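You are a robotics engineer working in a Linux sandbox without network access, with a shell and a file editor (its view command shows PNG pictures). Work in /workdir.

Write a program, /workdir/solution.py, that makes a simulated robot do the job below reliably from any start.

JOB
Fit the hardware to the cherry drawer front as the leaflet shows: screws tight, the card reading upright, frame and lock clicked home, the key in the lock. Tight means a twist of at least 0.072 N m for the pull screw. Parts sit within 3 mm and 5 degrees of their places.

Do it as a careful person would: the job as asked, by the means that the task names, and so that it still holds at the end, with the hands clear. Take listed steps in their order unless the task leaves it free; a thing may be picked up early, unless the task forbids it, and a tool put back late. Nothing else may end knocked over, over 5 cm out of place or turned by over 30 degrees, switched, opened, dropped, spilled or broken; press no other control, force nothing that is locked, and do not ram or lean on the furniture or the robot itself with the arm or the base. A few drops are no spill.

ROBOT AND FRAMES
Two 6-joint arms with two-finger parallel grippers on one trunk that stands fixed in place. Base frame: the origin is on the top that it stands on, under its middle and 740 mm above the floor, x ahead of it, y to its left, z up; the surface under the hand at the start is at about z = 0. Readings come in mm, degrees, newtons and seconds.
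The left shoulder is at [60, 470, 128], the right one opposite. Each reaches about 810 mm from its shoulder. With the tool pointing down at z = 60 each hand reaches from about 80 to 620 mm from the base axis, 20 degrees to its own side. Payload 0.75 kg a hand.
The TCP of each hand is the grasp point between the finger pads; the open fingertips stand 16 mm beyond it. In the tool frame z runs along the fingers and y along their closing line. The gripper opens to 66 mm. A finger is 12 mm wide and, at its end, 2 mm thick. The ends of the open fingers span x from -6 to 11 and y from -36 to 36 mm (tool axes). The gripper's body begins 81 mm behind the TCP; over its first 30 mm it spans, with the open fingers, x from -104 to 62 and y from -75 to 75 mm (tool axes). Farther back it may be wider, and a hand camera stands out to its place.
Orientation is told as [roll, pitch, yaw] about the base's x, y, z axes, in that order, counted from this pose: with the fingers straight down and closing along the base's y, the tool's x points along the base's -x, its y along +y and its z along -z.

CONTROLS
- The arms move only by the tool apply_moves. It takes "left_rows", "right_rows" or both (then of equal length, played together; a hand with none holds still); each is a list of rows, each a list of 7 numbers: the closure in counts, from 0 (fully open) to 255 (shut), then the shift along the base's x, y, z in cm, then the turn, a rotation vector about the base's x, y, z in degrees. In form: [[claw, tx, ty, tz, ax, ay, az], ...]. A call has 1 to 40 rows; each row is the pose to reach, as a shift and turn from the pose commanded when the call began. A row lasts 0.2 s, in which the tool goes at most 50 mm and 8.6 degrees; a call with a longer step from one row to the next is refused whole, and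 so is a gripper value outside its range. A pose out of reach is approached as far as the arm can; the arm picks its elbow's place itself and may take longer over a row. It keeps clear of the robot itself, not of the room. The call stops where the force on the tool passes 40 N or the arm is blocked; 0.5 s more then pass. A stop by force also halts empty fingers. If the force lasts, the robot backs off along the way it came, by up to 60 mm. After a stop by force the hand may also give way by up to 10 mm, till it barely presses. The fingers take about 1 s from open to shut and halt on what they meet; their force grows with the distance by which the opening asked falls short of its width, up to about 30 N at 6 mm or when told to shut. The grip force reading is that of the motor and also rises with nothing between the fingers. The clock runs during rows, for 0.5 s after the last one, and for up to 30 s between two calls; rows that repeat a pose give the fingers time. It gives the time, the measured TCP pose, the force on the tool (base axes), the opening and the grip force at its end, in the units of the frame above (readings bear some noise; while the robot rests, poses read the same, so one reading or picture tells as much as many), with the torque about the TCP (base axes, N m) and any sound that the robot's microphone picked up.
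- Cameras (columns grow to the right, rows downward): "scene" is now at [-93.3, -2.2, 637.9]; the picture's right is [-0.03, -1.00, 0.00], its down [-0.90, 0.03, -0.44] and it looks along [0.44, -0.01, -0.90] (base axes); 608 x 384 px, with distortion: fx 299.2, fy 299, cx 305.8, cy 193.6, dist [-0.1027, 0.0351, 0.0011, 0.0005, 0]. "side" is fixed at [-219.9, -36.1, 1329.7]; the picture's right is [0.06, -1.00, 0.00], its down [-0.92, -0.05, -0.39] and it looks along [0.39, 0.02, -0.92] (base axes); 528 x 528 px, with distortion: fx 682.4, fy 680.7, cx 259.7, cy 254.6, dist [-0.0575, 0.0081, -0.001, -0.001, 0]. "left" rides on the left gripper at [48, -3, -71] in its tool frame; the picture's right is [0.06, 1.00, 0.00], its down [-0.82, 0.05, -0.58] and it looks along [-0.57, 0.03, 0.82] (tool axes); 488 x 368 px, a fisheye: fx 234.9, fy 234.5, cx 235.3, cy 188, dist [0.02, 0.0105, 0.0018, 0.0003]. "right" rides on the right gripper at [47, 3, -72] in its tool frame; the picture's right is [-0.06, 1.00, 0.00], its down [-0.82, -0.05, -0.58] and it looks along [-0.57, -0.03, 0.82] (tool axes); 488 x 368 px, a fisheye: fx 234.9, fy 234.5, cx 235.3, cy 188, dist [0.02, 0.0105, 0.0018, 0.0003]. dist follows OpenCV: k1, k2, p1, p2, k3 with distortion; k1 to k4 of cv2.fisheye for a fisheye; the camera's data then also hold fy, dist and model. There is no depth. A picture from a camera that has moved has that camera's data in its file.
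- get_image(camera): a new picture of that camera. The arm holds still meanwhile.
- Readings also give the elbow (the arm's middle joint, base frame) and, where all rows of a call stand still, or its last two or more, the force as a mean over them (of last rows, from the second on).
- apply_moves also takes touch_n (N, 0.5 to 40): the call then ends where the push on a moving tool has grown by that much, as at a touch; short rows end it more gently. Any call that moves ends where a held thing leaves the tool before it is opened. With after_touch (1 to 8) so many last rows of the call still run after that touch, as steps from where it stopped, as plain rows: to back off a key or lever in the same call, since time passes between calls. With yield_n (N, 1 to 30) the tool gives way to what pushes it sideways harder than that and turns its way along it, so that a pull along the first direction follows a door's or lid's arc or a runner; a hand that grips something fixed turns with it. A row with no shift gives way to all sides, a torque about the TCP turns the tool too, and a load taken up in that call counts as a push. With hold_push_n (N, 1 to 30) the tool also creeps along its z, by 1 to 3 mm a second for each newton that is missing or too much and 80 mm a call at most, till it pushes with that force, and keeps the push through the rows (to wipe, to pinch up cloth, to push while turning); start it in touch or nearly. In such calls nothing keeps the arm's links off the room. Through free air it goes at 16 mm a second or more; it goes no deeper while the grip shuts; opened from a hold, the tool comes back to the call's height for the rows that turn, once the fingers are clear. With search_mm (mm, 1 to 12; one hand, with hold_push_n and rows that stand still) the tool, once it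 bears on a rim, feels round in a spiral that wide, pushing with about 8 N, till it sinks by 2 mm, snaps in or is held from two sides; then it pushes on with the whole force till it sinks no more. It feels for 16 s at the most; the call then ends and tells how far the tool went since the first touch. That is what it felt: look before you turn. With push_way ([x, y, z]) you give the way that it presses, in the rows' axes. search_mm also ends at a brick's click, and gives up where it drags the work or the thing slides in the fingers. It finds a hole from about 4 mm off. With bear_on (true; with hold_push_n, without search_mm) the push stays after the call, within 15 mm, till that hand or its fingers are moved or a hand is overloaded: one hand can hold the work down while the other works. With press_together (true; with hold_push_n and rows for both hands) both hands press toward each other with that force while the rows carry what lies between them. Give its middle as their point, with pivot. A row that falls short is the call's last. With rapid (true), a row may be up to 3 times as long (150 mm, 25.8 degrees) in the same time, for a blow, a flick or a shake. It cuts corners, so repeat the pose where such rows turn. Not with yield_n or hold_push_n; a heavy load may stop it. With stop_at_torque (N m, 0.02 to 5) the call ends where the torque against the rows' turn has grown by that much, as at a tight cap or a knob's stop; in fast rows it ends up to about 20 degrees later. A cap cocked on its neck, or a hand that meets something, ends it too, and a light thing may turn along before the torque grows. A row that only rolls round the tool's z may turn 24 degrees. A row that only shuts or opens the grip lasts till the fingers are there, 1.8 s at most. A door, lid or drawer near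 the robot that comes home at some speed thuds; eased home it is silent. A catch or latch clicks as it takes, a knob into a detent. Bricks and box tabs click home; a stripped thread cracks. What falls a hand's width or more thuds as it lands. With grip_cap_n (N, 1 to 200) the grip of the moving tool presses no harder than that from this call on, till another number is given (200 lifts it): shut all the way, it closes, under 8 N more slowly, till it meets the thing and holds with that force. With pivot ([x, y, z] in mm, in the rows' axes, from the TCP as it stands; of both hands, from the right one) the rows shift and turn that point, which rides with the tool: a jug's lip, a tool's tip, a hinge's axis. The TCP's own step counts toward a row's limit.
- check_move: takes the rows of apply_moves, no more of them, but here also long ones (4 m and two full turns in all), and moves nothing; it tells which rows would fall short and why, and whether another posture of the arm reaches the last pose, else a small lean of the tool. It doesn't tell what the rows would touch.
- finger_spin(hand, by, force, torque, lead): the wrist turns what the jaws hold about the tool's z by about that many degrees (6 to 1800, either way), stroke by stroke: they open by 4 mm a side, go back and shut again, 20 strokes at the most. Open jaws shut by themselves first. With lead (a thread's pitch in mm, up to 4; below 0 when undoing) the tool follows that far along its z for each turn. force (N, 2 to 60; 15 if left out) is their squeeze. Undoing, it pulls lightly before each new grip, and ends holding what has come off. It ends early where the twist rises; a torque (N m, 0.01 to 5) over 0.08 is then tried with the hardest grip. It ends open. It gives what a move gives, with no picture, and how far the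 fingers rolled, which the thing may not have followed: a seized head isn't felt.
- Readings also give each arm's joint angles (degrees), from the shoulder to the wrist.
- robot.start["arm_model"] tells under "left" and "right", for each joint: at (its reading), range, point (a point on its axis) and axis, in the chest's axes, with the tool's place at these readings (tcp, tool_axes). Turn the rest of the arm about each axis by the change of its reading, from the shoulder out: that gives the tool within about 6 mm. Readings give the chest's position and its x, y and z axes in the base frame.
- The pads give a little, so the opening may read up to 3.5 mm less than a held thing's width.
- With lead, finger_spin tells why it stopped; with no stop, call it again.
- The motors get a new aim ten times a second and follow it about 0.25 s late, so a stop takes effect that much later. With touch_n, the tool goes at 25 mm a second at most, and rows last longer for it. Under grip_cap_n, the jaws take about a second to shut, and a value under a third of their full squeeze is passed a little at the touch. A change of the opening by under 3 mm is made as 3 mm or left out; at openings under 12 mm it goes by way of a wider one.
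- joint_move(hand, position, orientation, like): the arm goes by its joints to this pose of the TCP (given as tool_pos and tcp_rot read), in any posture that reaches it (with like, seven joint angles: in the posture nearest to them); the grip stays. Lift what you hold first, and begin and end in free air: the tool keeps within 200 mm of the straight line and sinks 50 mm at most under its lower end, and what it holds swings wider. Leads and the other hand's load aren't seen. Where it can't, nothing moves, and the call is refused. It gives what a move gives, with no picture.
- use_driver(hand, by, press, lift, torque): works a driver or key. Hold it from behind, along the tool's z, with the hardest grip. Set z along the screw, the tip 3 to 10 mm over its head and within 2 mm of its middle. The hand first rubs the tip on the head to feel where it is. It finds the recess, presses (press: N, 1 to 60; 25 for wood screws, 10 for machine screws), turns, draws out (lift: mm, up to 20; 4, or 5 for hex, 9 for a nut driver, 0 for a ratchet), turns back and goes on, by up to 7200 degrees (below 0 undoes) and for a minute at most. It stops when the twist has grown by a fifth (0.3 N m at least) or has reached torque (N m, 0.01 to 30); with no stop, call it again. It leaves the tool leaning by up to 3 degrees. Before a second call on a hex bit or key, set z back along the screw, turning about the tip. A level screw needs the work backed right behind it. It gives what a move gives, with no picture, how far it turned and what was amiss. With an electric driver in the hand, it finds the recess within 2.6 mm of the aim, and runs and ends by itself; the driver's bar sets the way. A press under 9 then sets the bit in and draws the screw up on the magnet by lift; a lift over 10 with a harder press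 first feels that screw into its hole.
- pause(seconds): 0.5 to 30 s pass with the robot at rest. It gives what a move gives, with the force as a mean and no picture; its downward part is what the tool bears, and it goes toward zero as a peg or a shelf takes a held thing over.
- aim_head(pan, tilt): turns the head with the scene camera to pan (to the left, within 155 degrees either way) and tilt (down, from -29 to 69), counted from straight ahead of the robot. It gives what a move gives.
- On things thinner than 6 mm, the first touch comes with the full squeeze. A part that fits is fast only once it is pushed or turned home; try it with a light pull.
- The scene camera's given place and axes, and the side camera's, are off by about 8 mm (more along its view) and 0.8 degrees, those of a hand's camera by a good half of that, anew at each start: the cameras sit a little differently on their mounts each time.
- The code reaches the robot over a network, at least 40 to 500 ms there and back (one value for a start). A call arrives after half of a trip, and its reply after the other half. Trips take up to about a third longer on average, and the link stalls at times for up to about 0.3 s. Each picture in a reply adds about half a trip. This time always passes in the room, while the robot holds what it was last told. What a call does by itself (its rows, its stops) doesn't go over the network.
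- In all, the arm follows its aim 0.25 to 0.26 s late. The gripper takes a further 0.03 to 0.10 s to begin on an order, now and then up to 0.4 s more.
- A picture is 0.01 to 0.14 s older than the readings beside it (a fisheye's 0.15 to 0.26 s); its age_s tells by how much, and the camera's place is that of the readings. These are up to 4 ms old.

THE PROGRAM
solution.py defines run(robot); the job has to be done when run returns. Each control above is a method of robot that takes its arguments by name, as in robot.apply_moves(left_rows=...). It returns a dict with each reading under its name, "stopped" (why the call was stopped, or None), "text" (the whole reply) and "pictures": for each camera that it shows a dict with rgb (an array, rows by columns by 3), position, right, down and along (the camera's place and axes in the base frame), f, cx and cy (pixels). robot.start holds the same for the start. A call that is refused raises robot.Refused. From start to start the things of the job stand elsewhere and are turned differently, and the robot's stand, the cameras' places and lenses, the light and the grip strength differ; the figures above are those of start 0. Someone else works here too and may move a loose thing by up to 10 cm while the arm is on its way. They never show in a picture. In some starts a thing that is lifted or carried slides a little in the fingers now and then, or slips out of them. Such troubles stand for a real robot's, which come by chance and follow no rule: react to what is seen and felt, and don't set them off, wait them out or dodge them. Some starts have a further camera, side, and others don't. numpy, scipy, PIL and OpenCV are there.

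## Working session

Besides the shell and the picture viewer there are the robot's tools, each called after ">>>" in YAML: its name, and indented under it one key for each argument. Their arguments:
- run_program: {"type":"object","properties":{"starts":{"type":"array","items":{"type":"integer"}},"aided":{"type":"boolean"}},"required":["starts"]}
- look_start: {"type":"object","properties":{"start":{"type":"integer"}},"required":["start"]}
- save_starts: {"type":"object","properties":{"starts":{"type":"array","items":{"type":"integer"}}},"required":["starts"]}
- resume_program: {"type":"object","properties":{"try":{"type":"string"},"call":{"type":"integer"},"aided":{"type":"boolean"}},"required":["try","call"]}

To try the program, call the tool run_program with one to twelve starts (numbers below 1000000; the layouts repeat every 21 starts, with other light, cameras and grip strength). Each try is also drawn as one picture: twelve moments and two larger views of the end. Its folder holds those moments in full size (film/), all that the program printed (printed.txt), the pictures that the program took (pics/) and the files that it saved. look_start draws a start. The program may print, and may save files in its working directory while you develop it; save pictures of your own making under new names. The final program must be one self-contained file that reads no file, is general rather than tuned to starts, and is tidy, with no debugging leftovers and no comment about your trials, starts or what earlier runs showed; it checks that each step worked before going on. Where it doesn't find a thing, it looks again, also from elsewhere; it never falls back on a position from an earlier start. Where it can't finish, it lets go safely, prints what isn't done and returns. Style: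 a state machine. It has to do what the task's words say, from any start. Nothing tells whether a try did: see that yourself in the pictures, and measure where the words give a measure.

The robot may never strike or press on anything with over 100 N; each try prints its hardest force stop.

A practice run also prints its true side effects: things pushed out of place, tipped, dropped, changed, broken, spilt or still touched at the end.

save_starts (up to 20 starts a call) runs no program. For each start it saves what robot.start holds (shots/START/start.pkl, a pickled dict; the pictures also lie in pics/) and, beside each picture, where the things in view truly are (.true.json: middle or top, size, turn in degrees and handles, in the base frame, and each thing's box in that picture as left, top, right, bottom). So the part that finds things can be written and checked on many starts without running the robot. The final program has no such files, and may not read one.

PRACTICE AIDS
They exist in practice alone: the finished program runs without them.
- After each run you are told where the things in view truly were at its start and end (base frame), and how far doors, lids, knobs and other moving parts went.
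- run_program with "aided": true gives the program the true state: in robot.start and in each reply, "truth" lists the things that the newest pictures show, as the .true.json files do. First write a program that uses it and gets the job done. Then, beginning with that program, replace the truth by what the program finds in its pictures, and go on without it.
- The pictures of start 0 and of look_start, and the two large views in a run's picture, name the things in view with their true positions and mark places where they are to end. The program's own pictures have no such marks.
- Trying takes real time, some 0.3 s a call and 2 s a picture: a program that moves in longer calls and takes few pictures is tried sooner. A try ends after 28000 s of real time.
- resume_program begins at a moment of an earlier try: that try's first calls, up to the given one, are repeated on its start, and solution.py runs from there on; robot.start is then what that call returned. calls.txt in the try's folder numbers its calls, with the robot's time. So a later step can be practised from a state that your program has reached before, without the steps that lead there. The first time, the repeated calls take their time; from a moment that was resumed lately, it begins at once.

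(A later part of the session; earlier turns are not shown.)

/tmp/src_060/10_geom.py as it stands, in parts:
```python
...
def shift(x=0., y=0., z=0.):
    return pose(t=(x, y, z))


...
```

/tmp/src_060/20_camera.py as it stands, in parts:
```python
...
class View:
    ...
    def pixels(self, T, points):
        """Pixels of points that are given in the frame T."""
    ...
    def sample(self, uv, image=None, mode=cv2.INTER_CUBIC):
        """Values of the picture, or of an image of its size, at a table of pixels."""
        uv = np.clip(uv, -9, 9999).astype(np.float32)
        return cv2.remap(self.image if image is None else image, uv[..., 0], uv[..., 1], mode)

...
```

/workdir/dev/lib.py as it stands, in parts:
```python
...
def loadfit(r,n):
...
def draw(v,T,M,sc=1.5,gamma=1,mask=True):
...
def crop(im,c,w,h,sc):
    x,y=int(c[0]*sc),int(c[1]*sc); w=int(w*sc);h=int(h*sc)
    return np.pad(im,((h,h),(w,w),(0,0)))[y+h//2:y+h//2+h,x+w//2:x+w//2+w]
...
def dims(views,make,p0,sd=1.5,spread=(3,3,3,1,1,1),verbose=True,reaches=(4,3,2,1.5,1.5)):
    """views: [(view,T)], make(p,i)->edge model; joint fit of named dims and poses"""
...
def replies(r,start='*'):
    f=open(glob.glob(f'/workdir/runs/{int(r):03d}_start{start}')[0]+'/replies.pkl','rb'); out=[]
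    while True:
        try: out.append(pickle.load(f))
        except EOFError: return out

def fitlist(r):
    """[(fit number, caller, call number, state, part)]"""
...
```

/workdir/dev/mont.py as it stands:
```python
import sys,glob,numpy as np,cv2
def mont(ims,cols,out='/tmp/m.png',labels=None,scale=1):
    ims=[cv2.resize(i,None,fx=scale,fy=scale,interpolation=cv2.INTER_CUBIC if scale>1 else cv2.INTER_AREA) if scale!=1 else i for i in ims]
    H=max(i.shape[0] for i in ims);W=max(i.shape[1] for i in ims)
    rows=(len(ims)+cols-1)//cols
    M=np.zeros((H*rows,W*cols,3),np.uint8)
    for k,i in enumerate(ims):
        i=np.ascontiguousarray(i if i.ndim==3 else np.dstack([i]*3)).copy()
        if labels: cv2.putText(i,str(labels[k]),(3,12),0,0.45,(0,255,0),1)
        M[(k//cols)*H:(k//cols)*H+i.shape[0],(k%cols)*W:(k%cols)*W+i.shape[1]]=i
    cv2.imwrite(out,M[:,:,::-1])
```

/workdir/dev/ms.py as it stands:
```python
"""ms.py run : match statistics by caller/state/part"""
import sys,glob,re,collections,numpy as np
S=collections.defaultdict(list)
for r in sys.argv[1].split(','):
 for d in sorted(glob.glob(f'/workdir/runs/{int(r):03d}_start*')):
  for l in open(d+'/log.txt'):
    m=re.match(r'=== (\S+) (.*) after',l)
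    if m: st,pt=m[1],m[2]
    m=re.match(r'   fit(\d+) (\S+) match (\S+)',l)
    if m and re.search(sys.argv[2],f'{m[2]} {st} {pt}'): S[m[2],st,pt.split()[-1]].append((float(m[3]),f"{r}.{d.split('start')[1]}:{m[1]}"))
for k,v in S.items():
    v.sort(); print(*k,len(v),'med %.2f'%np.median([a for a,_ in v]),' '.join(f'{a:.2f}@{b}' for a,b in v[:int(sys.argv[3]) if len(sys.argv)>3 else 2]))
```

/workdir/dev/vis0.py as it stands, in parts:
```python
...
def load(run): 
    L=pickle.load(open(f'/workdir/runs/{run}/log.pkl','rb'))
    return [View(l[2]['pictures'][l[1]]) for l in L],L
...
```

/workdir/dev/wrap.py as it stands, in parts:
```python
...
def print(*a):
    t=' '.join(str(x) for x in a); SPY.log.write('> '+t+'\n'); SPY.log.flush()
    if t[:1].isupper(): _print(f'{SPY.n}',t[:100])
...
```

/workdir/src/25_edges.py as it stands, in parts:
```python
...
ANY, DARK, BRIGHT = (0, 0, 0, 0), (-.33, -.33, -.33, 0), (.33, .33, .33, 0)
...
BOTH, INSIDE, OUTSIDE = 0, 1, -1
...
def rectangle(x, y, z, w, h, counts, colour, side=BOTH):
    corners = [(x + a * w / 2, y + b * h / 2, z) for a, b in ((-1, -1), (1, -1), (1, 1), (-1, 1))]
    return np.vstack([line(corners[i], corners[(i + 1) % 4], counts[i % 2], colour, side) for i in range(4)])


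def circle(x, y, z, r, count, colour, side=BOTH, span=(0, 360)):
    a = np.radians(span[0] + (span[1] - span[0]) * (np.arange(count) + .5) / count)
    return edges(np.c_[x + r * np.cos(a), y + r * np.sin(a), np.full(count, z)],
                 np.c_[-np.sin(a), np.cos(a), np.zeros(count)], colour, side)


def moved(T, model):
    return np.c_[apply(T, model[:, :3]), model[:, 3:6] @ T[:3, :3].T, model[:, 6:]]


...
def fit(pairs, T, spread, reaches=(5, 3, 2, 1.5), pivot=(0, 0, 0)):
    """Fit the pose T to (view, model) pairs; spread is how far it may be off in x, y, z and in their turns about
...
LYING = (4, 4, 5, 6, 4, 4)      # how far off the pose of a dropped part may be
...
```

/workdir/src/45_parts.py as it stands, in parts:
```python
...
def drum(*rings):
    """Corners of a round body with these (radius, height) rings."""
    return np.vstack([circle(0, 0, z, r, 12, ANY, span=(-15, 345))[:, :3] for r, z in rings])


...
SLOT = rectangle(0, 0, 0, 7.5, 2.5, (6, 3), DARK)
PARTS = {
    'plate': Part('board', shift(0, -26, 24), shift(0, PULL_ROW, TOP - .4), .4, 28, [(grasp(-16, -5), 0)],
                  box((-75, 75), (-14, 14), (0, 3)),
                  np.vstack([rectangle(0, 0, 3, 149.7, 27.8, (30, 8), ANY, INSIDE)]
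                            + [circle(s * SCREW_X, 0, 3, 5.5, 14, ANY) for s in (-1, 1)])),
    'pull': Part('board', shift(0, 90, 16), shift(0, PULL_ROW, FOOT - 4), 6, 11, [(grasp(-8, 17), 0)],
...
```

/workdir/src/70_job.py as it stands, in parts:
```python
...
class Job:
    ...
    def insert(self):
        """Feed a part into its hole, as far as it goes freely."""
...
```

```bash
cd /workdir/dev && python3 - <<'EOF'
from lib import *
ims=[]
for r,n in(('061.36',325),('061.36',337),('061.36',338),('061.36',339)):
    pairs,T,sp,T2,m=loadfit(r,n); v=pairs[0][0]; M=np.vstack([p[1] for p in pairs])
    ims.append(draw(v,T2,M,1.9,.7,False))
mont(ims,2)
EOF
python3 - <<'EOF'
import sys; sys.path.insert(0,'/workdir/dev')
from lib import *
f=open('/workdir/runs/061_start36/replies.pkl','rb'); p=None
try:
    while True:
        n,k,kw,o=pickle.load(f)
        if 'right_tool_pos' in o: p=o['right_tool_pos']
        for t in o.get('truth') or []:
            if t['name']=='electric cross screwdriver' and n>240 and k=='get_image' and kw['camera']=='right': print(n,round(p[2]-t['centre'][2],1),end='; ')
except EOFError: pass
EOF
```

```text
243 52.2; 247 13.1; 250 17.6; 252 18.6; 275 19.3; 277 17.0; 298 17.4; 300 12.5; 301 12.5; 302 12.5; 303 12.5; 304 12.5; 305 12.5; 306 12.5; 307 12.5; 308 12.5; 
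```

View /tmp/m.png

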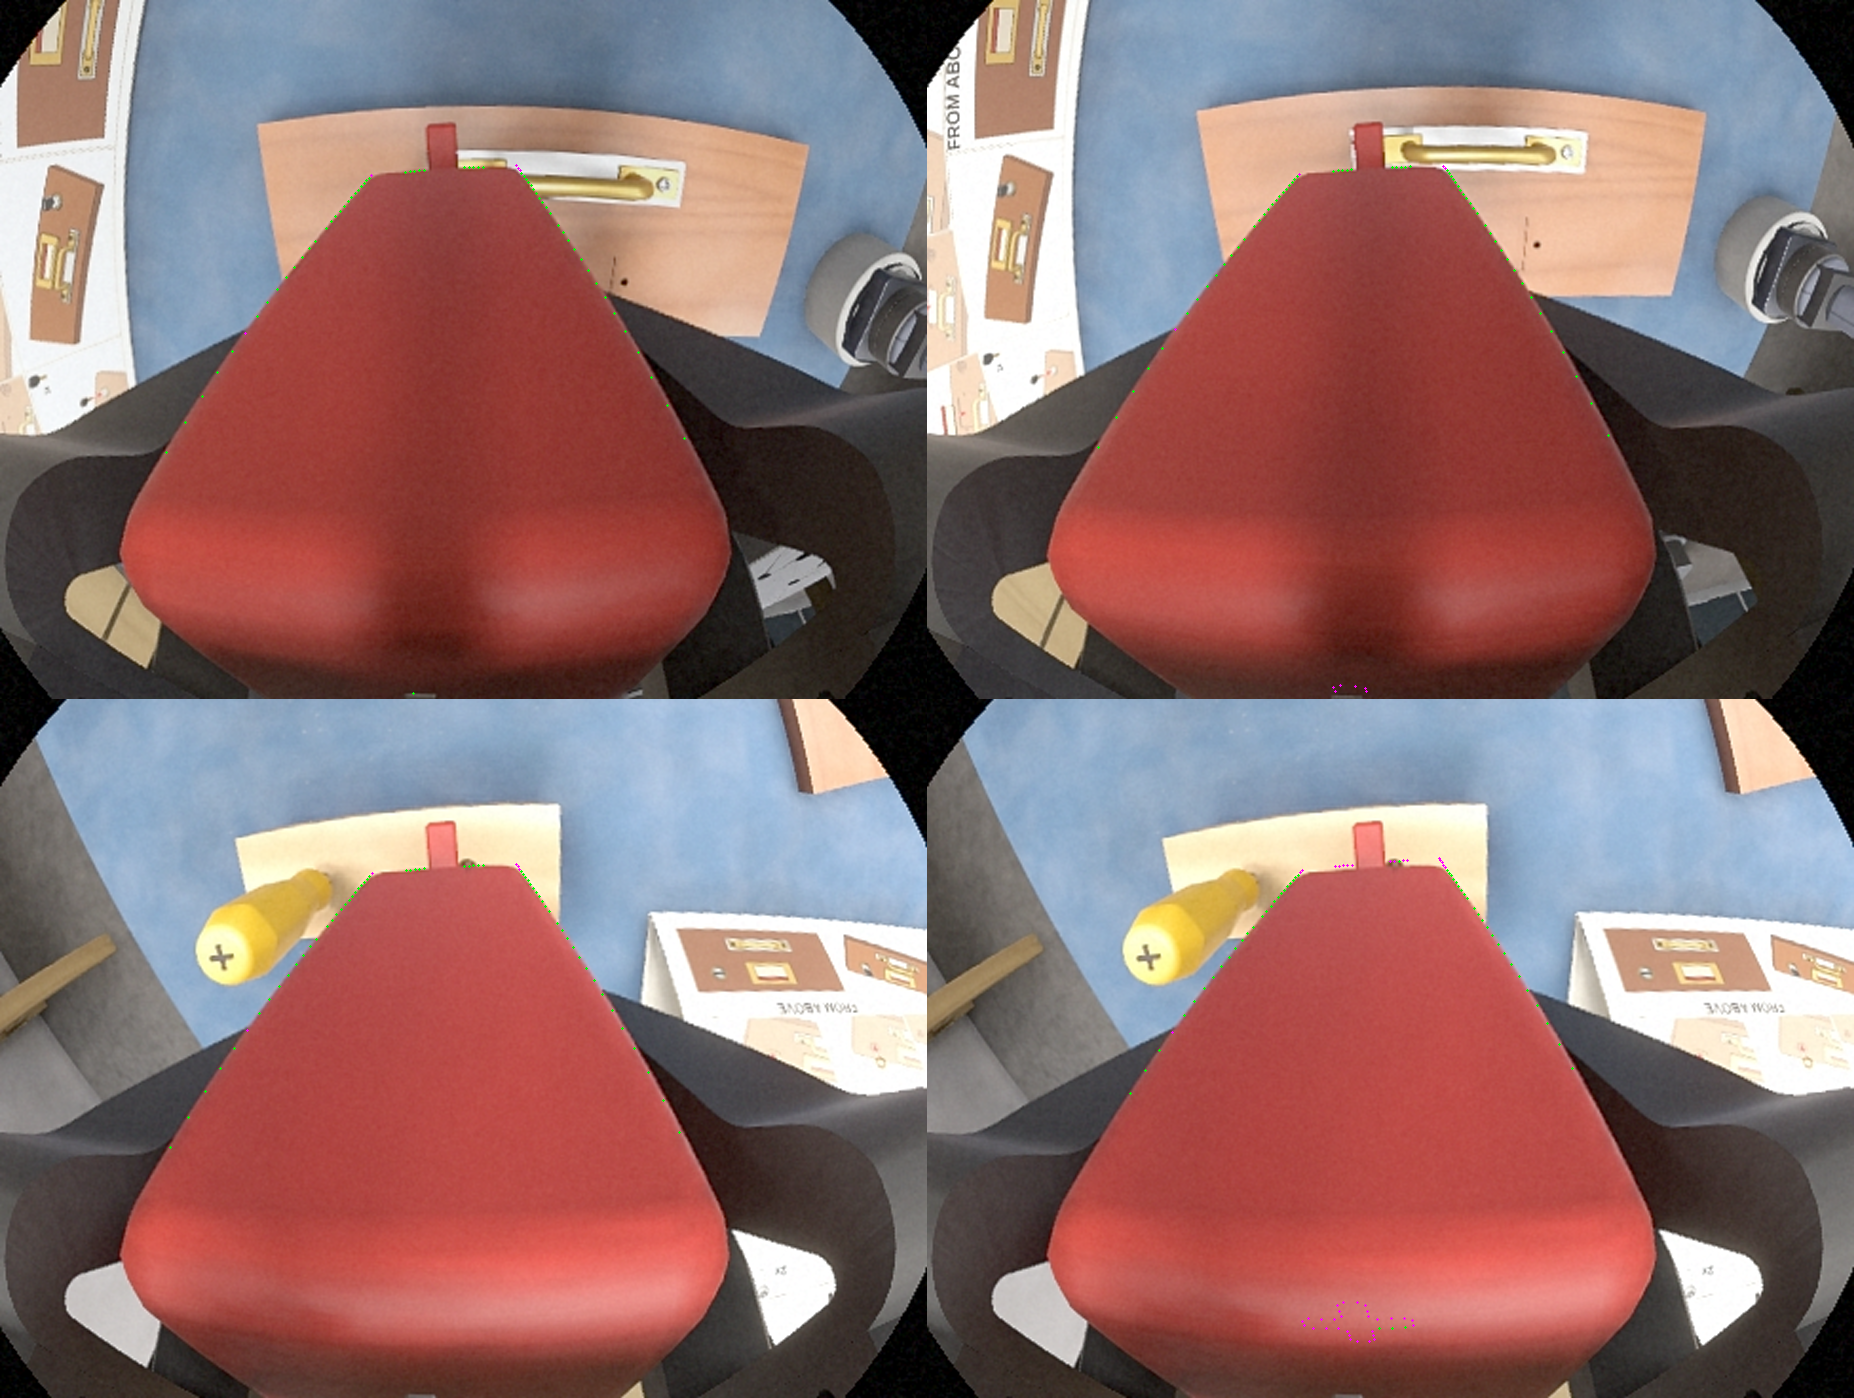

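```bash
cd /workdir/dev && python3 ms.py 061 'locate' 4 | sort | cut -c1-150
```

```text
locate aim_bit tightening 134 med 0.85 0.15@061.37:322 0.20@061.36:328 0.24@061.33:332 0.24@061.35:324
locate carry card 23 med 0.85 0.49@061.33:376 0.77@061.35:368 0.82@061.29:429 0.82@061.31:362
locate carry frame 23 med 0.90 0.72@061.35:425 0.74@061.29:470 0.82@061.27:388 0.84@061.30:395
locate carry key 26 med 0.88 0.84@061.32:543 0.84@061.34:487 0.85@061.31:565 0.86@061.27:950
locate carry lock 22 med 0.96 0.89@061.34:440 0.92@061.28:618 0.92@061.30:479 0.93@061.27:492
locate carry plate 24 med 1.00 0.94@061.30:47 0.95@061.33:22 0.95@061.35:26 0.95@061.38:22
locate carry pull 24 med 1.00 0.98@061.32:84 0.99@061.28:59 0.99@061.35:63 0.99@061.37:83
locate carry ring 22 med 0.97 0.90@061.34:407 0.92@061.30:450 0.92@061.30:454 0.92@061.32:442
locate carry screw 48 med 0.95 0.87@061.37:137 0.91@061.32:130 0.92@061.28:116 0.92@061.29:183
locate check card 27 med 0.89 0.40@061.34:291 0.51@061.27:363 0.77@061.27:364 0.85@061.28:487
locate check frame 15 med 0.97 0.88@061.34:387 0.89@061.30:430 0.89@061.37:442 0.91@061.28:528
locate check key 12 med 0.93 0.86@061.32:605 0.87@061.30:712 0.91@061.28:796 0.91@061.31:602
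locate check lock 29 med 1.00 0.66@061.32:519 0.66@061.32:520 0.66@061.32:521 0.68@061.27:525
locate check plate 12 med 1.00 0.98@061.30:56 0.98@061.32:60 0.99@061.27:59 0.99@061.29:39
locate check pull 12 med 1.00 0.99@061.35:144 1.00@061.27:104 1.00@061.28:96 1.00@061.29:144
locate check ring 25 med 1.00 0.98@061.28:594 0.98@061.34:416 0.98@061.35:508 0.98@061.35:512
locate check screw 24 med 0.96 0.94@061.29:215 0.94@061.32:152 0.95@061.30:199 0.95@061.35:288
locate drive tightening 25 med 0.86 0.79@061.29:377 0.80@061.28:418 0.80@061.38:338 0.82@061.29:392
locate fetch_driver tightening 429 med 0.71 0.11@061.36:265 0.12@061.36:270 0.38@061.28:394 0.42@061.32:243
locate insert frame 70 med 0.89 0.76@061.35:446 0.78@061.35:434 0.80@061.34:376 0.80@061.34:380
locate insert key 283 med 0.88 0.67@061.27:627 0.67@061.27:961 0.69@061.27:564 0.70@061.27:633
locate insert lock 75 med 0.96 0.92@061.29:636 0.92@061.35:552 0.93@061.27:512 0.93@061.28:626
locate insert pull 104 med 1.00 0.98@061.29:135 1.00@061.27:103 1.00@061.27:87 1.00@061.27:91
locate insert screw 224 med 0.94 0.79@061.28:343 0.87@061.29:213 0.88@061.31:163 0.88@061.32:150
locate lay card 42 med 0.82 0.76@061.35:384 0.77@061.35:372 0.78@061.29:433 0.78@061.29:441
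locate lay plate 50 med 1.00 0.89@061.37:50 0.90@061.37:38 0.95@061.37:30 0.97@061.28:30
locate lay ring 36 med 1.00 0.97@061.27:451 0.97@061.27:455 0.97@061.27:459 0.97@061.32:450
locate press frame 4 med 0.96 0.89@061.27:420 0.96@061.30:427 0.97@061.29:506 0.97@061.34:384
locate press lock 11 med 1.00 0.71@061.27:520 0.97@061.32:515 0.98@061.35:576 1.00@061.27:521
locate return_driver tightening 44 med 0.85 0.74@061.29:398 0.75@061.32:329 0.77@061.32:335 0.78@061.32:332
locate take card 50 med 0.90 0.81@061.35:353 0.83@061.27:298 0.83@061.33:361 0.84@061.35:351
locate take frame 44 med 0.90 0.79@061.34:305 0.81@061.28:500 0.82@061.28:498 0.83@061.30:382
locate take key 49 med 0.98 0.63@061.37:548 0.74@061.31:545 0.75@061.31:544 0.75@061.37:547
locate take lock 44 med 0.91 0.84@061.32:474 0.85@061.27:475 0.86@061.30:462 0.86@061.37:490
locate take plate 98 med 0.73 0.29@061.30:34 0.33@061.32:34 0.35@061.32:17 0.54@061.32:30
locate take pull 73 med 0.80 0.29@061.31:72 0.49@061.31:66 0.68@061.31:54 0.68@061.31:63
locate take ring 93 med 0.72 0.66@061.33:438 0.66@061.33:458 0.66@061.33:462 0.67@061.33:441
locate take screw 161 med 0.79 0.63@061.37:118 0.64@061.29:220 0.65@061.29:159 0.65@061.37:115
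locate tuck card 66 med 0.60 0.23@061.38:424 0.24@061.38:435 0.26@061.38:431 0.28@061.38:418
locate tuck ring 14 med 0.88 0.75@061.27:467 0.77@061.27:463 0.79@061.29:549 0.79@061.32:466
locate turn_front None 24 med 0.92 0.83@061.32:4 0.84@061.30:3 0.85@061.31:3 0.86@061.28:3
```

```bash
cd /workdir/dev && awk '/=== check card/{f=1} /=== take frame/{f=0} f' ../runs/061_start38/log.txt | grep -v "get_image" | cut -c1-150 | awk '!/fit4[0-9][0-9] locate match 0.[2-5]/ || (++n<4)' | head -56
```

```text
=== check card after call 390 t=697.5
   fit410 locate match 0.95 d [1.58 0.4  0.2 ] [-0.22 -0.05  0.04] at [267.79 -20.84  -2.4 ] yaw 3.13 tilt [-0.06  0.21]
> lean [-0.1   1.65 -0.  ]
   fit411 inspect match 1.00 d [-0.06  0.19 -0.18] [ 0.01 -0.05 -0.18] at [265.9   11.53  13.8 ] yaw 2.95 tilt [-0.04 -0.01]
   fit412 inspect match 1.00 d [-0.12 -0.11 -0.18] [ 0.01 -0.04 -0.04] at [265.91  11.53  13.8 ] yaw 2.95 tilt [-0.04 -0.01]
>    lies [-0.06  0.19 -0.18  0.01 -0.05 -0.18] 1.0
=== tuck card after call 391 t=697.5
392 700.1 apply_moves [] r [263.1, 33.5, 43.4] [0.0, 1.6, -177.1] F[-6.3, -16.6, -2.5] w0.0 g16.3  
   fit413 locate match 0.73 d [ 0.89 -0.23 -0.49] [ 0.38 -0.11 -0.1 ] at [267.13 -20.88  -3.01] yaw 3.03 tilt [-0.09 -0.38]
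   fit414 locate match 0.72 d [ 2.45 -0.26 -0.41] [ 0.65 -0.17  1.92] at [267.18 -20.88  -2.93] yaw 3.05 tilt [-0.14 -0.65]
   fit415 locate match 0.52 d [-0.12 -2.09 -4.26] [-2.26  2.36  1.43] at [264.66 -21.1   -4.99] yaw 0.61 tilt [2.36 4.25]
   fit416 locate match 0.70 d [-1.85  3.33  1.29] [ 0.82  1.78 -4.08] at [267.19 -20.89  -2.93] yaw 3.06 tilt [-0.15 -0.66]
   fit417 locate match 0.72 d [ 0.79  2.39 -1.95] [ 0.49 -2.18 -2.07] at [267.18 -20.88  -2.93] yaw 3.05 tilt [-0.14 -0.64]
   fit418 locate match 0.28 d [-1.1   4.92  4.23] [-0.07  0.4  -4.36] at [272.19 -25.63  -0.4 ] yaw 10.78 tilt [ 0.38 -1.84]
   fit419 locate match 0.40 d [10.02 -0.98 -1.73] [-2.01  0.82  2.81] at [249.27 -32.43  -4.38] yaw 3.85 tilt [-1.26  4.04]
   fit422 locate match 0.70 d [-2.79  3.96  0.  ] [-1.49 -2.03 -4.06] at [267.2  -20.89  -2.92] yaw 3.06 tilt [-0.15 -0.7 ]
   fit423 locate match 0.68 d [-2.56  0.75  1.5 ] [-0.47 -0.35 -1.81] at [267.56 -22.28   2.52] yaw 3.32 tilt [-0.39  4.44]
   fit427 locate match 0.65 d [-3.49  4.2   3.18] [-0.3   1.62 -3.76] at [267.55 -22.27   2.51] yaw 3.30 tilt [-0.41  4.45]
   fit428 locate match 0.66 d [1.7  0.12 2.13] [ 2.4  -2.52 -2.06] at [261.72 -22.96   4.94] yaw 3.10 tilt [-0.34  1.43]
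   fit436 locate match 0.68 d [ 2.72  0.4  -1.4 ] [-0.68 -4.35  0.01] at [267.55 -22.27   2.55] yaw 3.30 tilt [-0.38  4.43]
> lean [-0.49  1.74 -0.01]
394 708.9 apply_moves [] r [262.7, 33.8, 33.3] [-0.6, 1.8, -177.1] F[-3.2, -7.9, 0.6] w0.0 g15.9  
395 710.9 apply_moves [] r [261.7, 34.2, 35.6] [-0.5, 1.7, -177.1] F[-3.8, -11.0, 0.0] w0.0 g16.0  
396 712.9 apply_moves [] r [262.6, 35.6, 35.4] [-0.8, 1.9, -177.1] F[-1.4, -3.2, 2.3] w0.0 g15.5  
397 714.9 apply_moves [] r [261.8, 34.2, 33.0] [-0.6, 1.8, -177.1] F[-0.9, -5.2, 0.2] w0.0 g15.5  
> tuck [-0.  1.] [-2.31 23.64  3.15]
398 717.0 apply_moves [] r [262.1, 30.3, 33.4] [0.3, 1.4, -177.1] F[-5.2, -13.8, -3.4] w0.0 g15.6  
> tuck 4.1964422784290605 [-2.33 19.48  3.55]
399 719.4 apply_moves [] r [262.0, 30.3, 39.3] [0.7, 1.2, -177.1] F[-3.1, -7.6, -5.0] w0.0 g16.3  
=== stand_off card after call 399 t=719.4
400 721.2 apply_moves [] r [262.6, 10.1, 50.0] [-0.8, 1.7, -177.0] F[7.3, 14.7, 0.1] w46.1 g0.0  
=== check card after call 400 t=721.2
   fit439 locate match 0.94 d [0.48 0.11 0.21] [-0.26  0.11  0.07] at [267.53 -21.05  -2.44] yaw 3.11 tilt [0.1  0.27]
> lean [-0.22  1.64 -0.  ]
   fit440 inspect match 0.98 d [-0.46  0.22 -0.69] [ 0.02 -0.03 -0.23] at [265.41  11.34  13.23] yaw 2.88 tilt [-0.02 -0.02]
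   fit441 inspect match 0.98 d [-0.5  -0.16 -0.69] [ 0.02 -0.02 -0.08] at [265.41  11.34  13.23] yaw 2.87 tilt [-0.02 -0.02]
>    lies [-0.46  0.22 -0.69  0.02 -0.03 -0.23] 0.98
=== tuck card after call 401 t=721.2
402 724.2 apply_moves [] r [223.9, 6.8, 44.8] [-0.2, 1.5, -177.2] F[-3.0, -9.1, -1.9] w0.0 g17.6  
   fit442 locate match 0.95 d [-7.23  0.75 -0.36] [-1.12 -0.16 -0.07] at [264.94 -21.7   -2.94] yaw 3.04 tilt [-0.22  1.11]
> lean [0.89 1.86 0.01]
404 726.4 apply_moves [] r [216.6, 7.6, 33.8] [0.8, 1.7, -177.3] F[-2.5, -9.7, -3.2] w0.0 g18.0  
405 728.4 apply_moves [] r [216.6, 7.4, 32.2] [0.8, 1.7, -177.3] F[1.9, 8.0, 1.1] w0.0 g17.7  
> tuck [-1. -0.] [-46.62  -1.26   3.34]
406 730.5 apply_moves [] r [217.9, 7.5, 32.2] [0.4, 1.6, -177.1] F[1.1, 11.5, 4.7] w0.0 g17.4  
> tuck 4.4686442400219875 [-45.34  -1.12   3.34]
407 732.9 apply_moves [] r [218.8, 7.9, 39.1] [1.0, 1.6, -177.1] F[-2.0, -1.6, -1.1] w0.0 g17.9  
=== stand_off card after call 407 t=732.9
408 735.2 apply_moves [] r [262.0, 12.2, 55.2] [0.4, 1.6, -176.9] F[-5.2, -9.0, -3.2] w46.1 g0.1  
=== check card after call 408 t=735.2
   fit443 locate match 0.95 d [ 0.96 -0.57  0.14] [0.95 0.18 0.04] at [267.16 -19.71  -3.5 ] yaw 3.08 tilt [ 0.23 -0.94]
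> lean [-0.05  1.62  0.  ]
   fit444 inspect match 1.00 d [-0.12  0.11 -0.26] [ 0.05 -0.08 -0.26] at [265.55  11.39  13.3 ] yaw 2.82 tilt [-0.08 -0.05]
   fit445 inspect match 1.00 d [-0.8   0.05 -0.21] [ 0.05 -0.07 -0.06] at [265.61  11.4   13.35] yaw 2.82 tilt [-0.07 -0.05]
>    lies [-0.12  0.11 -0.26  0.05 -0.08 -0.26] 1.0
410 737.4 apply_moves [] r [259.9, 10.1, 76.8] [0.8, 1.6, -176.7] F[-2.4, -8.7, -5.0] w46.1 g0.1  
```

```bash
cd /workdir/dev && cat lib.py | cut -c1-200 | head -70; cat t3.py
```

```text
import sys,pickle,time,glob,os; sys.path.insert(0,'/workdir/dev')
from mont import mont
exec(''.join(open(f).read() for f in sorted(glob.glob('/workdir/src/*.py'))))
np.set_printoptions(precision=2,suppress=True,linewidth=170)
def note(*a): pass
def nudged(T,x): return T@pose(rotation(x[3:6]),x[:3])
def rundir(r): r=(str(r)+'.*').split('.'); return sorted(glob.glob(f'/workdir/runs/{int(r[0]):03d}_start{r[1]}'))[0]
def loadfit(r,n):
    who,ps,T,spread,T2,m=pickle.load(open(f'{rundir(r)}/fit{n:03d}.pkl','rb')); pairs=[]
    for d,M in ps:
        v=View.__new__(View); v.__dict__.update(d)
        if isinstance(v.image,int): v.image=cv2.imread(f'{rundir(r)}/view{v.image}.png'); v.hidden=cv2.imdecode(v.hidden,0)
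        v.image=with_yellowness(v.image.astype(np.float32))
        if M.shape[1]==10: M=np.c_[M[:,:6],M[:,9],M[:,6:9],0*M[:,0]]
        pairs.append((v,M.astype(float)))
    return pairs,T,spread,T2,m
def draw(v,T,M,sc=1.5,gamma=1,mask=True):
    im=(255*(v.image[...,:3]/255)**gamma).astype(np.uint8)
    im=cv2.resize(im,None,fx=sc,fy=sc,interpolation=cv2.INTER_CUBIC)
    if mask:
        c,_=cv2.findContours(cv2.resize(v.hidden,None,fx=sc,fy=sc,interpolation=0),cv2.RETR_LIST,cv2.CHAIN_APPROX_NONE); cv2.drawContours(im,c,-1,(0,200,255),1)
    if M is not None:
        P,uv,n,ok=find_edges(v,T,M,1.5)
        if len(P):
            p=v.pixels(T,P); ok=ok&(abs(((p-uv)*n).sum(1))<.9)
            for q,o in zip((p+.5)*sc-.5,ok): cv2.circle(im,(int(round(q[0])),int(round(q[1]))),1,(0,255,0) if o else (255,0,255),-1)
    return im
def crop(im,c,w,h,sc):
    x,y=int(c[0]*sc),int(c[1]*sc); w=int(w*sc);h=int(h*sc)
    return np.pad(im,((h,h),(w,w),(0,0)))[y+h//2:y+h//2+h,x+w//2:x+w//2+w]
from scipy.optimize import least_squares
def dims(views,make,p0,sd=1.5,spread=(3,3,3,1,1,1),verbose=True,reaches=(4,3,2,1.5,1.5)):
    """views: [(view,T)], make(p,i)->edge model; joint fit of named dims and poses"""
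    names=list(p0); p=np.array([p0[k] for k in names],float); n=len(p); x=np.r_[p,np.zeros(6*len(views))]
    D=lambda x:dict(zip(names,x[:n]))
    for reach in reaches:
        obs=[]
        for i,(v,T) in enumerate(views):
            M=make(D(x),i); Ti=nudged(T,x[n+6*i:n+6*i+6]); P,uv,nr,ok=find_edges(v,Ti,M,reach)
            idx=np.array([np.argmin(norm(M[:,:3]-q,axis=1)) for q in P[ok]],int); obs.append((idx,uv[ok],nr[ok]))
        def res(x):
            r=[((v.pixels(nudged(T,x[n+6*i:n+6*i+6]),make(D(x),i)[idx,:3])-uv)*nr).sum(1) for i,((v,T),(idx,uv,nr)) in enumerate(zip(views,obs))]
            return np.r_[np.concatenate(r),.3*(x[:n]-p)/sd,.3*x[n:]/np.tile(spread,len(views))]
        s=least_squares(res,x,loss='cauchy',f_scale=.4); x=s.x
    e=np.sqrt(np.diag(inv(s.jac.T@s.jac)))*.3
    if verbose: print({k:'%.2f±%.2f'%(a,b) for k,a,b in zip(names,x,e)},'med',np.median(abs(s.fun)).round(2))
    return D(x),[nudged(T,x[n+6*i:n+6*i+6]) for i,(v,T) in enumerate(views)]

def replies(r,start='*'):
    f=open(glob.glob(f'/workdir/runs/{int(r):03d}_start{start}')[0]+'/replies.pkl','rb'); out=[]
    while True:
        try: out.append(pickle.load(f))
        except EOFError: return out

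def fitlist(r):
    """[(fit number, caller, call number, state, part)]"""
    import re
    out=[]; n=0; st=pt=''
    for l in open(rundir(r)+'/log.txt'):
        m=re.match(r'(\d+) ',l)
        if m: n=int(m[1])
        m=re.match(r'=== (\S+) (.*) after',l)
        if m: st,pt=m[1],m[2]
        m=re.match(r'   fit(\d+) (\S+)',l)
        if m: out.append((int(m[1]),m[2],n,st,pt))
    return out
def truths(r):
    a,b=str(r).split('.'); return {n:o.get('truth') or [] for n,k,kw,o in replies(a,b)}
"""in-hand estimates of a part over a carry, recomputed offline"""
from lib import *
part=sys.argv[1]; P=PARTS[part]
for r in sys.argv[2:] or [f'{a}.{d.split("start")[1]}' for a in(54,55) for d in sorted(glob.glob(f'/workdir/runs/0{a}_start*'))]:
    L=[n for n,w,c,st,pt in fitlist(r) if w=='feel' and pt==part][::3][:9]
    if not L: continue
    sts=[pickle.load(open(f,'rb')) for f in sorted(glob.glob(rundir(r)+'/state_*.pkl'))]
    d=[s[3] for s in sts if s[0]=='carry' and s[3]['name']==part]
    if not d: continue
    d=d[0]; G=d['grasped']; eye=d['left' if P.stand=='board' else 'right']['eye']; out=[]; old=[]
    for n in L:
        pairs,T,sp,T2,m=loadfit(r,n); v=pairs[0][0]; T=v.T@inv(eye)@G; pads=apply(inv(G),(0,0,TIP-5))
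        T3,m3=max((fit([(v,P.shank)],T@shift(z=z),(.4,1.5,3,*P.swivel),pivot=pads) for z in(0,-4,-8)),key=lambda f:f[1]-.015*norm(f[0][:3,3]-T[:3,3]))
        D=inv(T)@T3; out.append([m3,*D[:3,3],*rotvec(D[:3,:3])]); old.append(m)
    o=np.array(out); print(r,'old %.2f'%np.mean(old),'m',o[:,0].min().round(2),o[:,0].mean().round(2),'y %.1f±%.1f'%(o[:,2].mean(),o[:,2].std()),'yaw %.1f±%.1f'%(o[:,6].mean(),o[:,6].std()),'pitch %.1f'%o[:,5].mean(),'z',o[:,3].round(1))
```

```bash
cd /workdir/dev && cat > t11.py <<'EOF'
"""key in hand: where is the bow's lower edge"""
from lib import *
P=PARTS['key']; ims=[]; lab=[]
for s in (27,28,30,31,32,33,34,35,37,38):
    r=f'061.{s}'; L=[n for n,w,c,st,pt in fitlist(r) if w=='feel' and pt=='key' and st=='carry'][:6]
    out=[]
    for n in L[::3]:
        fs=[loadfit(r,n+k) for k in range(3)]; pairs,T,sp,T2,m=max(fs,key=lambda f:f[4]); v=pairs[0][0]; v.hidden[:]=0
        zs=np.arange(16,28,.1); uv=v.pixels(T2,np.c_[np.full(len(zs),-9.),0*zs,zs]); 
        prof=sum(v.sample(v.pixels(T2,np.c_[np.full(len(zs),-9.),y+0*zs,zs])[None])[0][:,0] for y in(-2,-1,0,1,2))/5
        d=prof[:-6]-prof[6:]; out.append((round(zs[d.argmax()+3],1),round(m,2)))
    print(r,out)
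    im=draw(v,T2,None,6,.6,False); c=v.pixels(T2,[(-3.5,0,12)])[0]; ims.append(crop(im,c,50,100,6)); lab.append(r)
mont(ims,5,labels=lab)
EOF
python3 t11.py
```

```text
061.27 [(np.float64(19.8), 1.0), (np.float64(24.8), 1.0)]
061.28 [(np.float64(24.6), 1.0), (np.float64(24.6), 1.0)]
061.30 [(np.float64(22.0), 1.0), (np.float64(25.0), 1.0)]
061.31 [(np.float64(22.3), 1.0), (np.float64(22.0), 1.0)]
061.32 [(np.float64(25.7), 1.0), (np.float64(25.3), 1.0)]
061.33 [(np.float64(25.0), 1.0), (np.float64(25.0), 1.0)]
061.34 [(np.float64(16.3), 1.0), (np.float64(24.7), 1.0)]
061.35 [(np.float64(18.8), 1.0), (np.float64(24.4), 1.0)]
061.37 [(np.float64(24.4), 0.9), (np.float64(24.5), 0.95)]
061.38 [(np.float64(18.3), 1.0), (np.float64(26.0), 1.0)]
```

View /tmp/m.png

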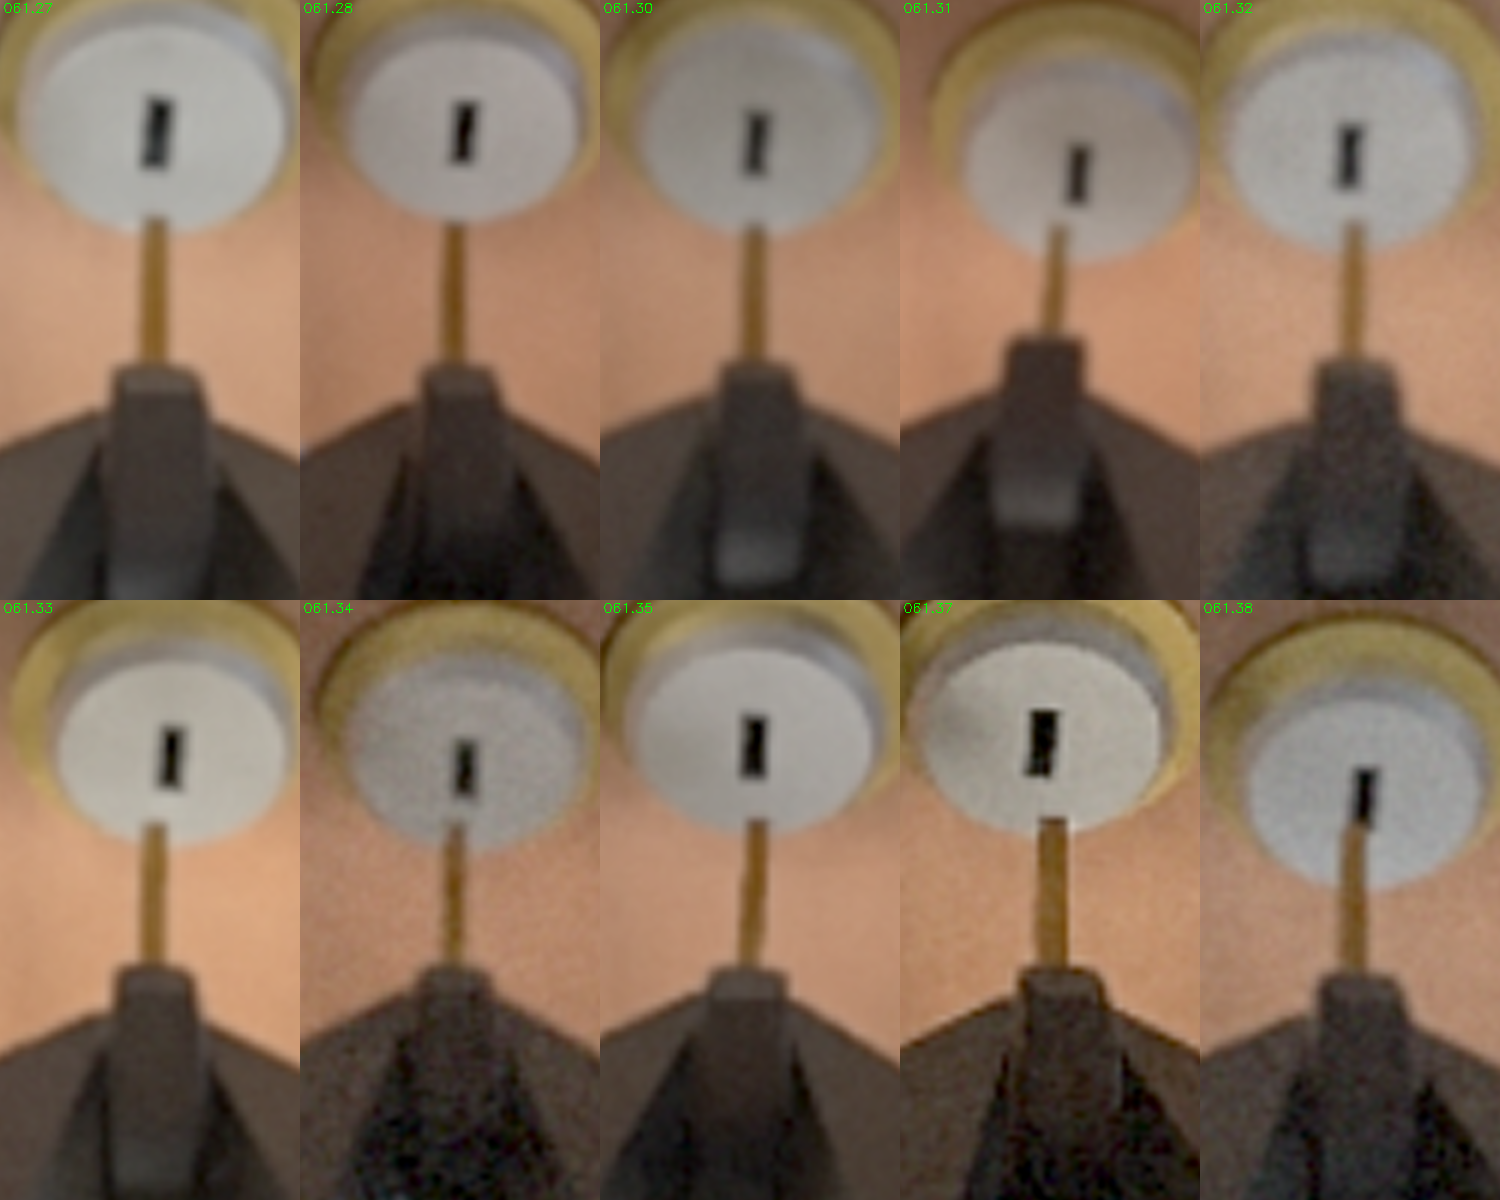

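```bash
cd /workdir/dev && cat > t12.py <<'EOF'
from lib import *
H=shift(z=12); slot=moved(shift(z=18),SLOT)
for s in (27,28,30,31,32,33,34,35,37,38):
    r=f'061.{s}'; L=[n for n,w,c,st,pt in fitlist(r) if w=='sight' and pt=='key' and st=='carry'][:2]
    out=[]
    for n in L:
        pairs,T,sp,T2,m=loadfit(r,n); v=pairs[0][0]
        for M in (slot,moved(H,circle(0,0,4.6,12,28,ANY,INSIDE)),moved(H,circle(0,0,6,10.7,28,ANY,INSIDE))):
            F,m=fit([(v,M)],T,(.6,.6,.01,.01,.01,.01),(3,2,1.5)); out.append('%5.2f %5.2f (%.2f)'%(*(inv(T)@F)[:2,3],m))
    print(r,' | '.join(out))
EOF
python3 t12.py
```

```text
061.27 -0.06 -0.23 (1.00) | -0.89 -0.10 (0.67) | -0.38 -0.34 (1.00) |  0.05 -0.33 (1.00) | -0.42 -0.30 (0.86) |  0.01 -0.35 (0.92)
061.28 -0.07 -0.10 (1.00) | -0.57 -0.01 (0.80) | -0.13 -0.25 (1.00) | -0.02 -0.15 (1.00) | -0.49 -0.11 (0.69) | -0.06 -0.28 (1.00)
061.30 -0.07 -0.23 (1.00) | -0.50 -0.14 (0.80) | -0.03 -0.05 (1.00) |  0.01 -0.18 (1.00) | -0.51 -0.05 (0.54) | -0.10 -0.26 (1.00)
061.31 -0.05 -0.24 (1.00) | -0.54 -0.10 (0.69) | -0.08 -0.10 (1.00) |  0.43 -0.25 (0.73) | -0.18 -0.15 (0.77) |  0.31 -0.50 (1.00)
061.32 -0.10 -0.21 (1.00) | -0.51 -0.03 (0.56) | -0.05 -0.40 (1.00) | -0.25 -0.04 (1.00) | -0.87  0.44 (0.46) | -0.57 -0.03 (1.00)
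061.33 -0.10  0.06 (1.00) | -0.62  0.10 (0.56) | -0.38 -0.04 (1.00) | -0.02  0.06 (1.00) | -0.55  0.01 (0.83) | -0.24  0.13 (1.00)
061.34 -0.13 -0.13 (1.00) | -0.48 -0.08 (0.73) | -0.03 -0.33 (0.93) | -0.18  0.07 (1.00) | -0.25  0.32 (0.67) | -0.18 -0.16 (1.00)
061.35 -0.01 -0.14 (1.00) | -0.62 -0.11 (0.69) | -0.11 -0.16 (1.00) |  0.35 -0.39 (1.00) | -0.27 -0.40 (0.64) |  0.18 -0.41 (1.00)
061.37  0.04 -0.32 (1.00) | -0.67 -0.16 (0.80) | -0.22 -0.46 (1.00) |  0.18 -0.27 (1.00) | -0.11  0.39 (0.83) | -0.02 -0.28 (1.00)
061.38  0.07 -0.04 (1.00) | -0.45  0.00 (0.73) | -0.15 -0.16 (0.87) |  0.02  0.05 (1.00) | -0.74 -0.05 (0.55) | -0.39  0.03 (1.00)
```

```bash
cd /workdir/dev && cat > t13.py <<'EOF'
from lib import *
ims=[];lab=[]
for s in (27,28,30,31,32,33):
    r=f'061.{s}'; FL=fitlist(r)
    L=[n for n,w,c,st,pt in FL if w=='find_part' and pt=='lock']; L=[L[0],L[-1]]+[n for n,w,c,st,pt in FL if w=='feel' and pt=='lock' and st=='carry'][:1]+[n for n,w,c,st,pt in FL if w=='inspect' and pt=='lock'][-1:]
    for n in L:
        pairs,T,sp,T2,m=loadfit(r,n); v=pairs[0][0]; c=v.pixels(T2,[(0,0,3)])[0]
        sc=220/max(np.ptp(v.pixels(T2,drum((16,0),(16,6))),axis=0))
        ims.append(cv2.resize(crop(draw(v,T2,None,sc,.7,False),c,230/sc,230/sc,sc),(230,230))); lab.append(f'{s}:{n} {m:.2f}')
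mont(ims,8,labels=lab)
EOF
python3 t13.py
```

```text
(no output)
```

View /tmp/m.png

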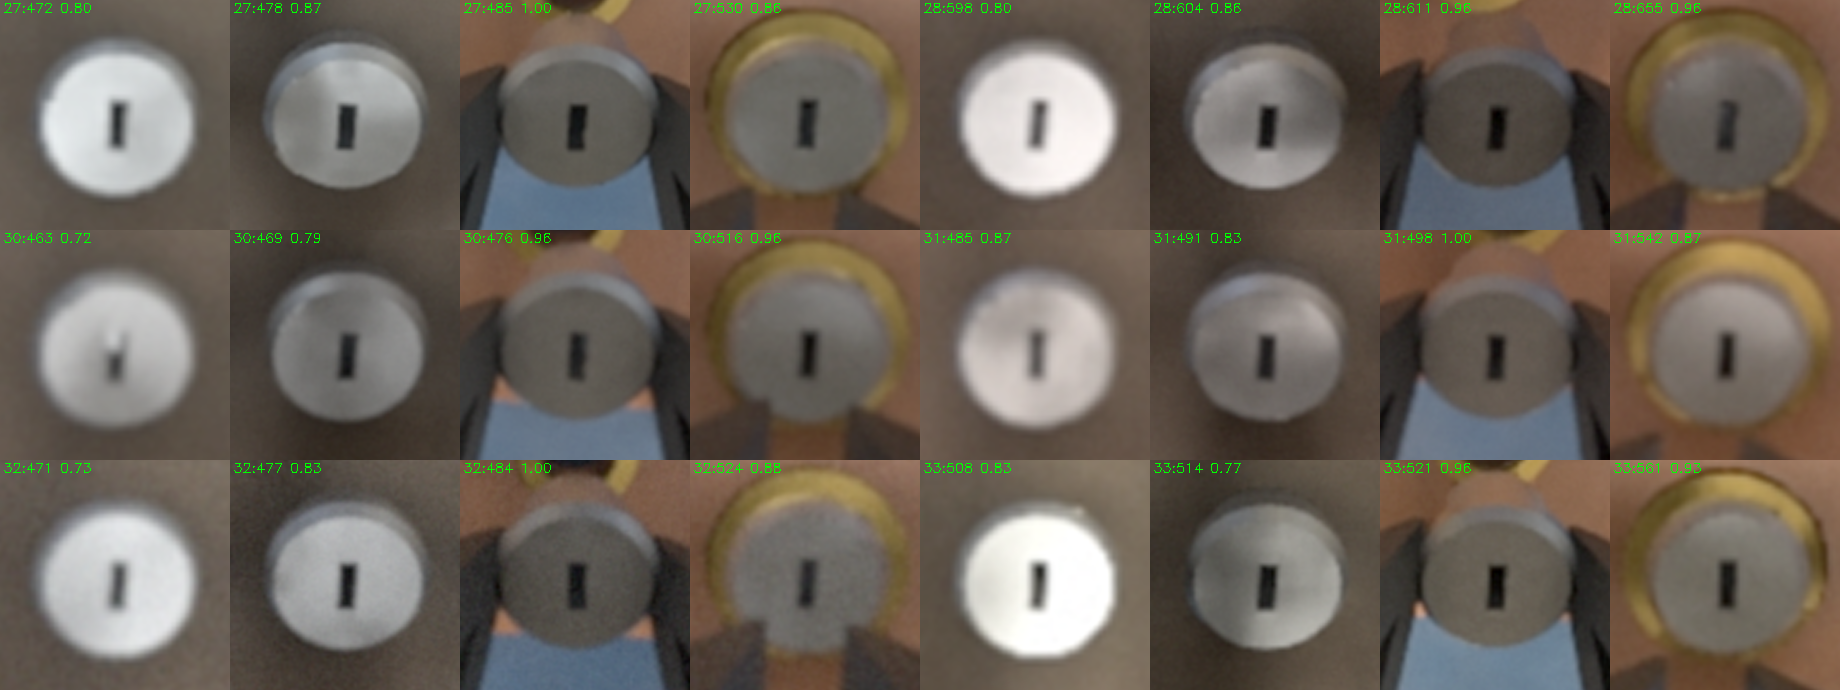

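```bash
cd /workdir/dev && cat > t14.py <<'EOF'
from lib import *
views=[]
for s in (27,28,29,30,31,32,33,34,35,37,38):
    r=f'061.{s}'; FL=fitlist(r)
    for n in [n for n,w,c,st,pt in FL if w=='find_part' and pt=='lock'][1:4]:
        pairs,T,sp,T2,m=loadfit(r,n); views.append((pairs[0][0],T))
def make(p,i): return np.vstack([circle(0,0,6,p['r'],28,ANY),rectangle(0,0,6,p['a'],p['b'],(6,3),DARK)])
for k in range(3): D,Ts=dims(views[k::3],make,dict(r=10.7,a=7.5,b=2.5),spread=(1,1,.2,.1,.1,1))
for name,M in(('old',PARTS['lock'].edges),('new',make(D,0))):
    o=[]
    for v,T in views:
        F,m=fit([(v,M)],T,(2,2,.2,.1,.1,1)); G=F
        for _ in range(4): G,m2=fit([(v,M)],G,LYING)
        o.append([m,*(inv(T)@F)[:2,3],*(inv(T)@G)[:3,3],*np.degrees(G[:2,2])])
    o=np.array(o)
    for k in range(3): print(name,k,o[k::3].mean(0),o[k::3].std(0))
EOF
python3 t14.py
```

```text
{'r': '10.69±0.01', 'a': '7.39±0.06', 'b': '2.31±0.04'} med 0.11
{'r': '10.65±0.02', 'a': '7.45±0.05', 'b': '2.37±0.03'} med 0.1
{'r': '10.66±0.02', 'a': '7.46±0.05', 'b': '2.39±0.03'} med 0.11
old 0 [  0.77  -0.01   0.02   4.56   0.29 -10.64  -0.19   3.33] [0.04 0.02 0.02 1.19 0.31 2.33 2.05 2.13]
old 1 [ 0.81  0.01  0.02  3.42  0.37 -6.46 -0.52  2.56] [0.07 0.01 0.02 2.12 0.3  3.71 2.42 3.48]
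old 2 [ 0.86  0.02  0.02  3.76  0.28 -5.72 -0.13  3.84] [0.06 0.01 0.01 2.41 0.31 3.53 1.14 3.66]
new 0 [ 0.99  0.26  0.04  0.13 -0.01  0.38  0.47 -0.06] [0.02 0.13 0.04 0.34 0.09 0.8  0.89 1.11]
new 1 [ 0.95  0.19  0.03  0.25  0.06 -0.09 -0.31 -0.04] [0.04 0.1  0.02 0.36 0.09 0.68 0.79 0.87]
new 2 [ 0.94  0.18  0.03  0.23  0.05 -0.03 -0.22  0.08] [0.04 0.07 0.02 0.17 0.06 0.25 0.58 0.73]
```

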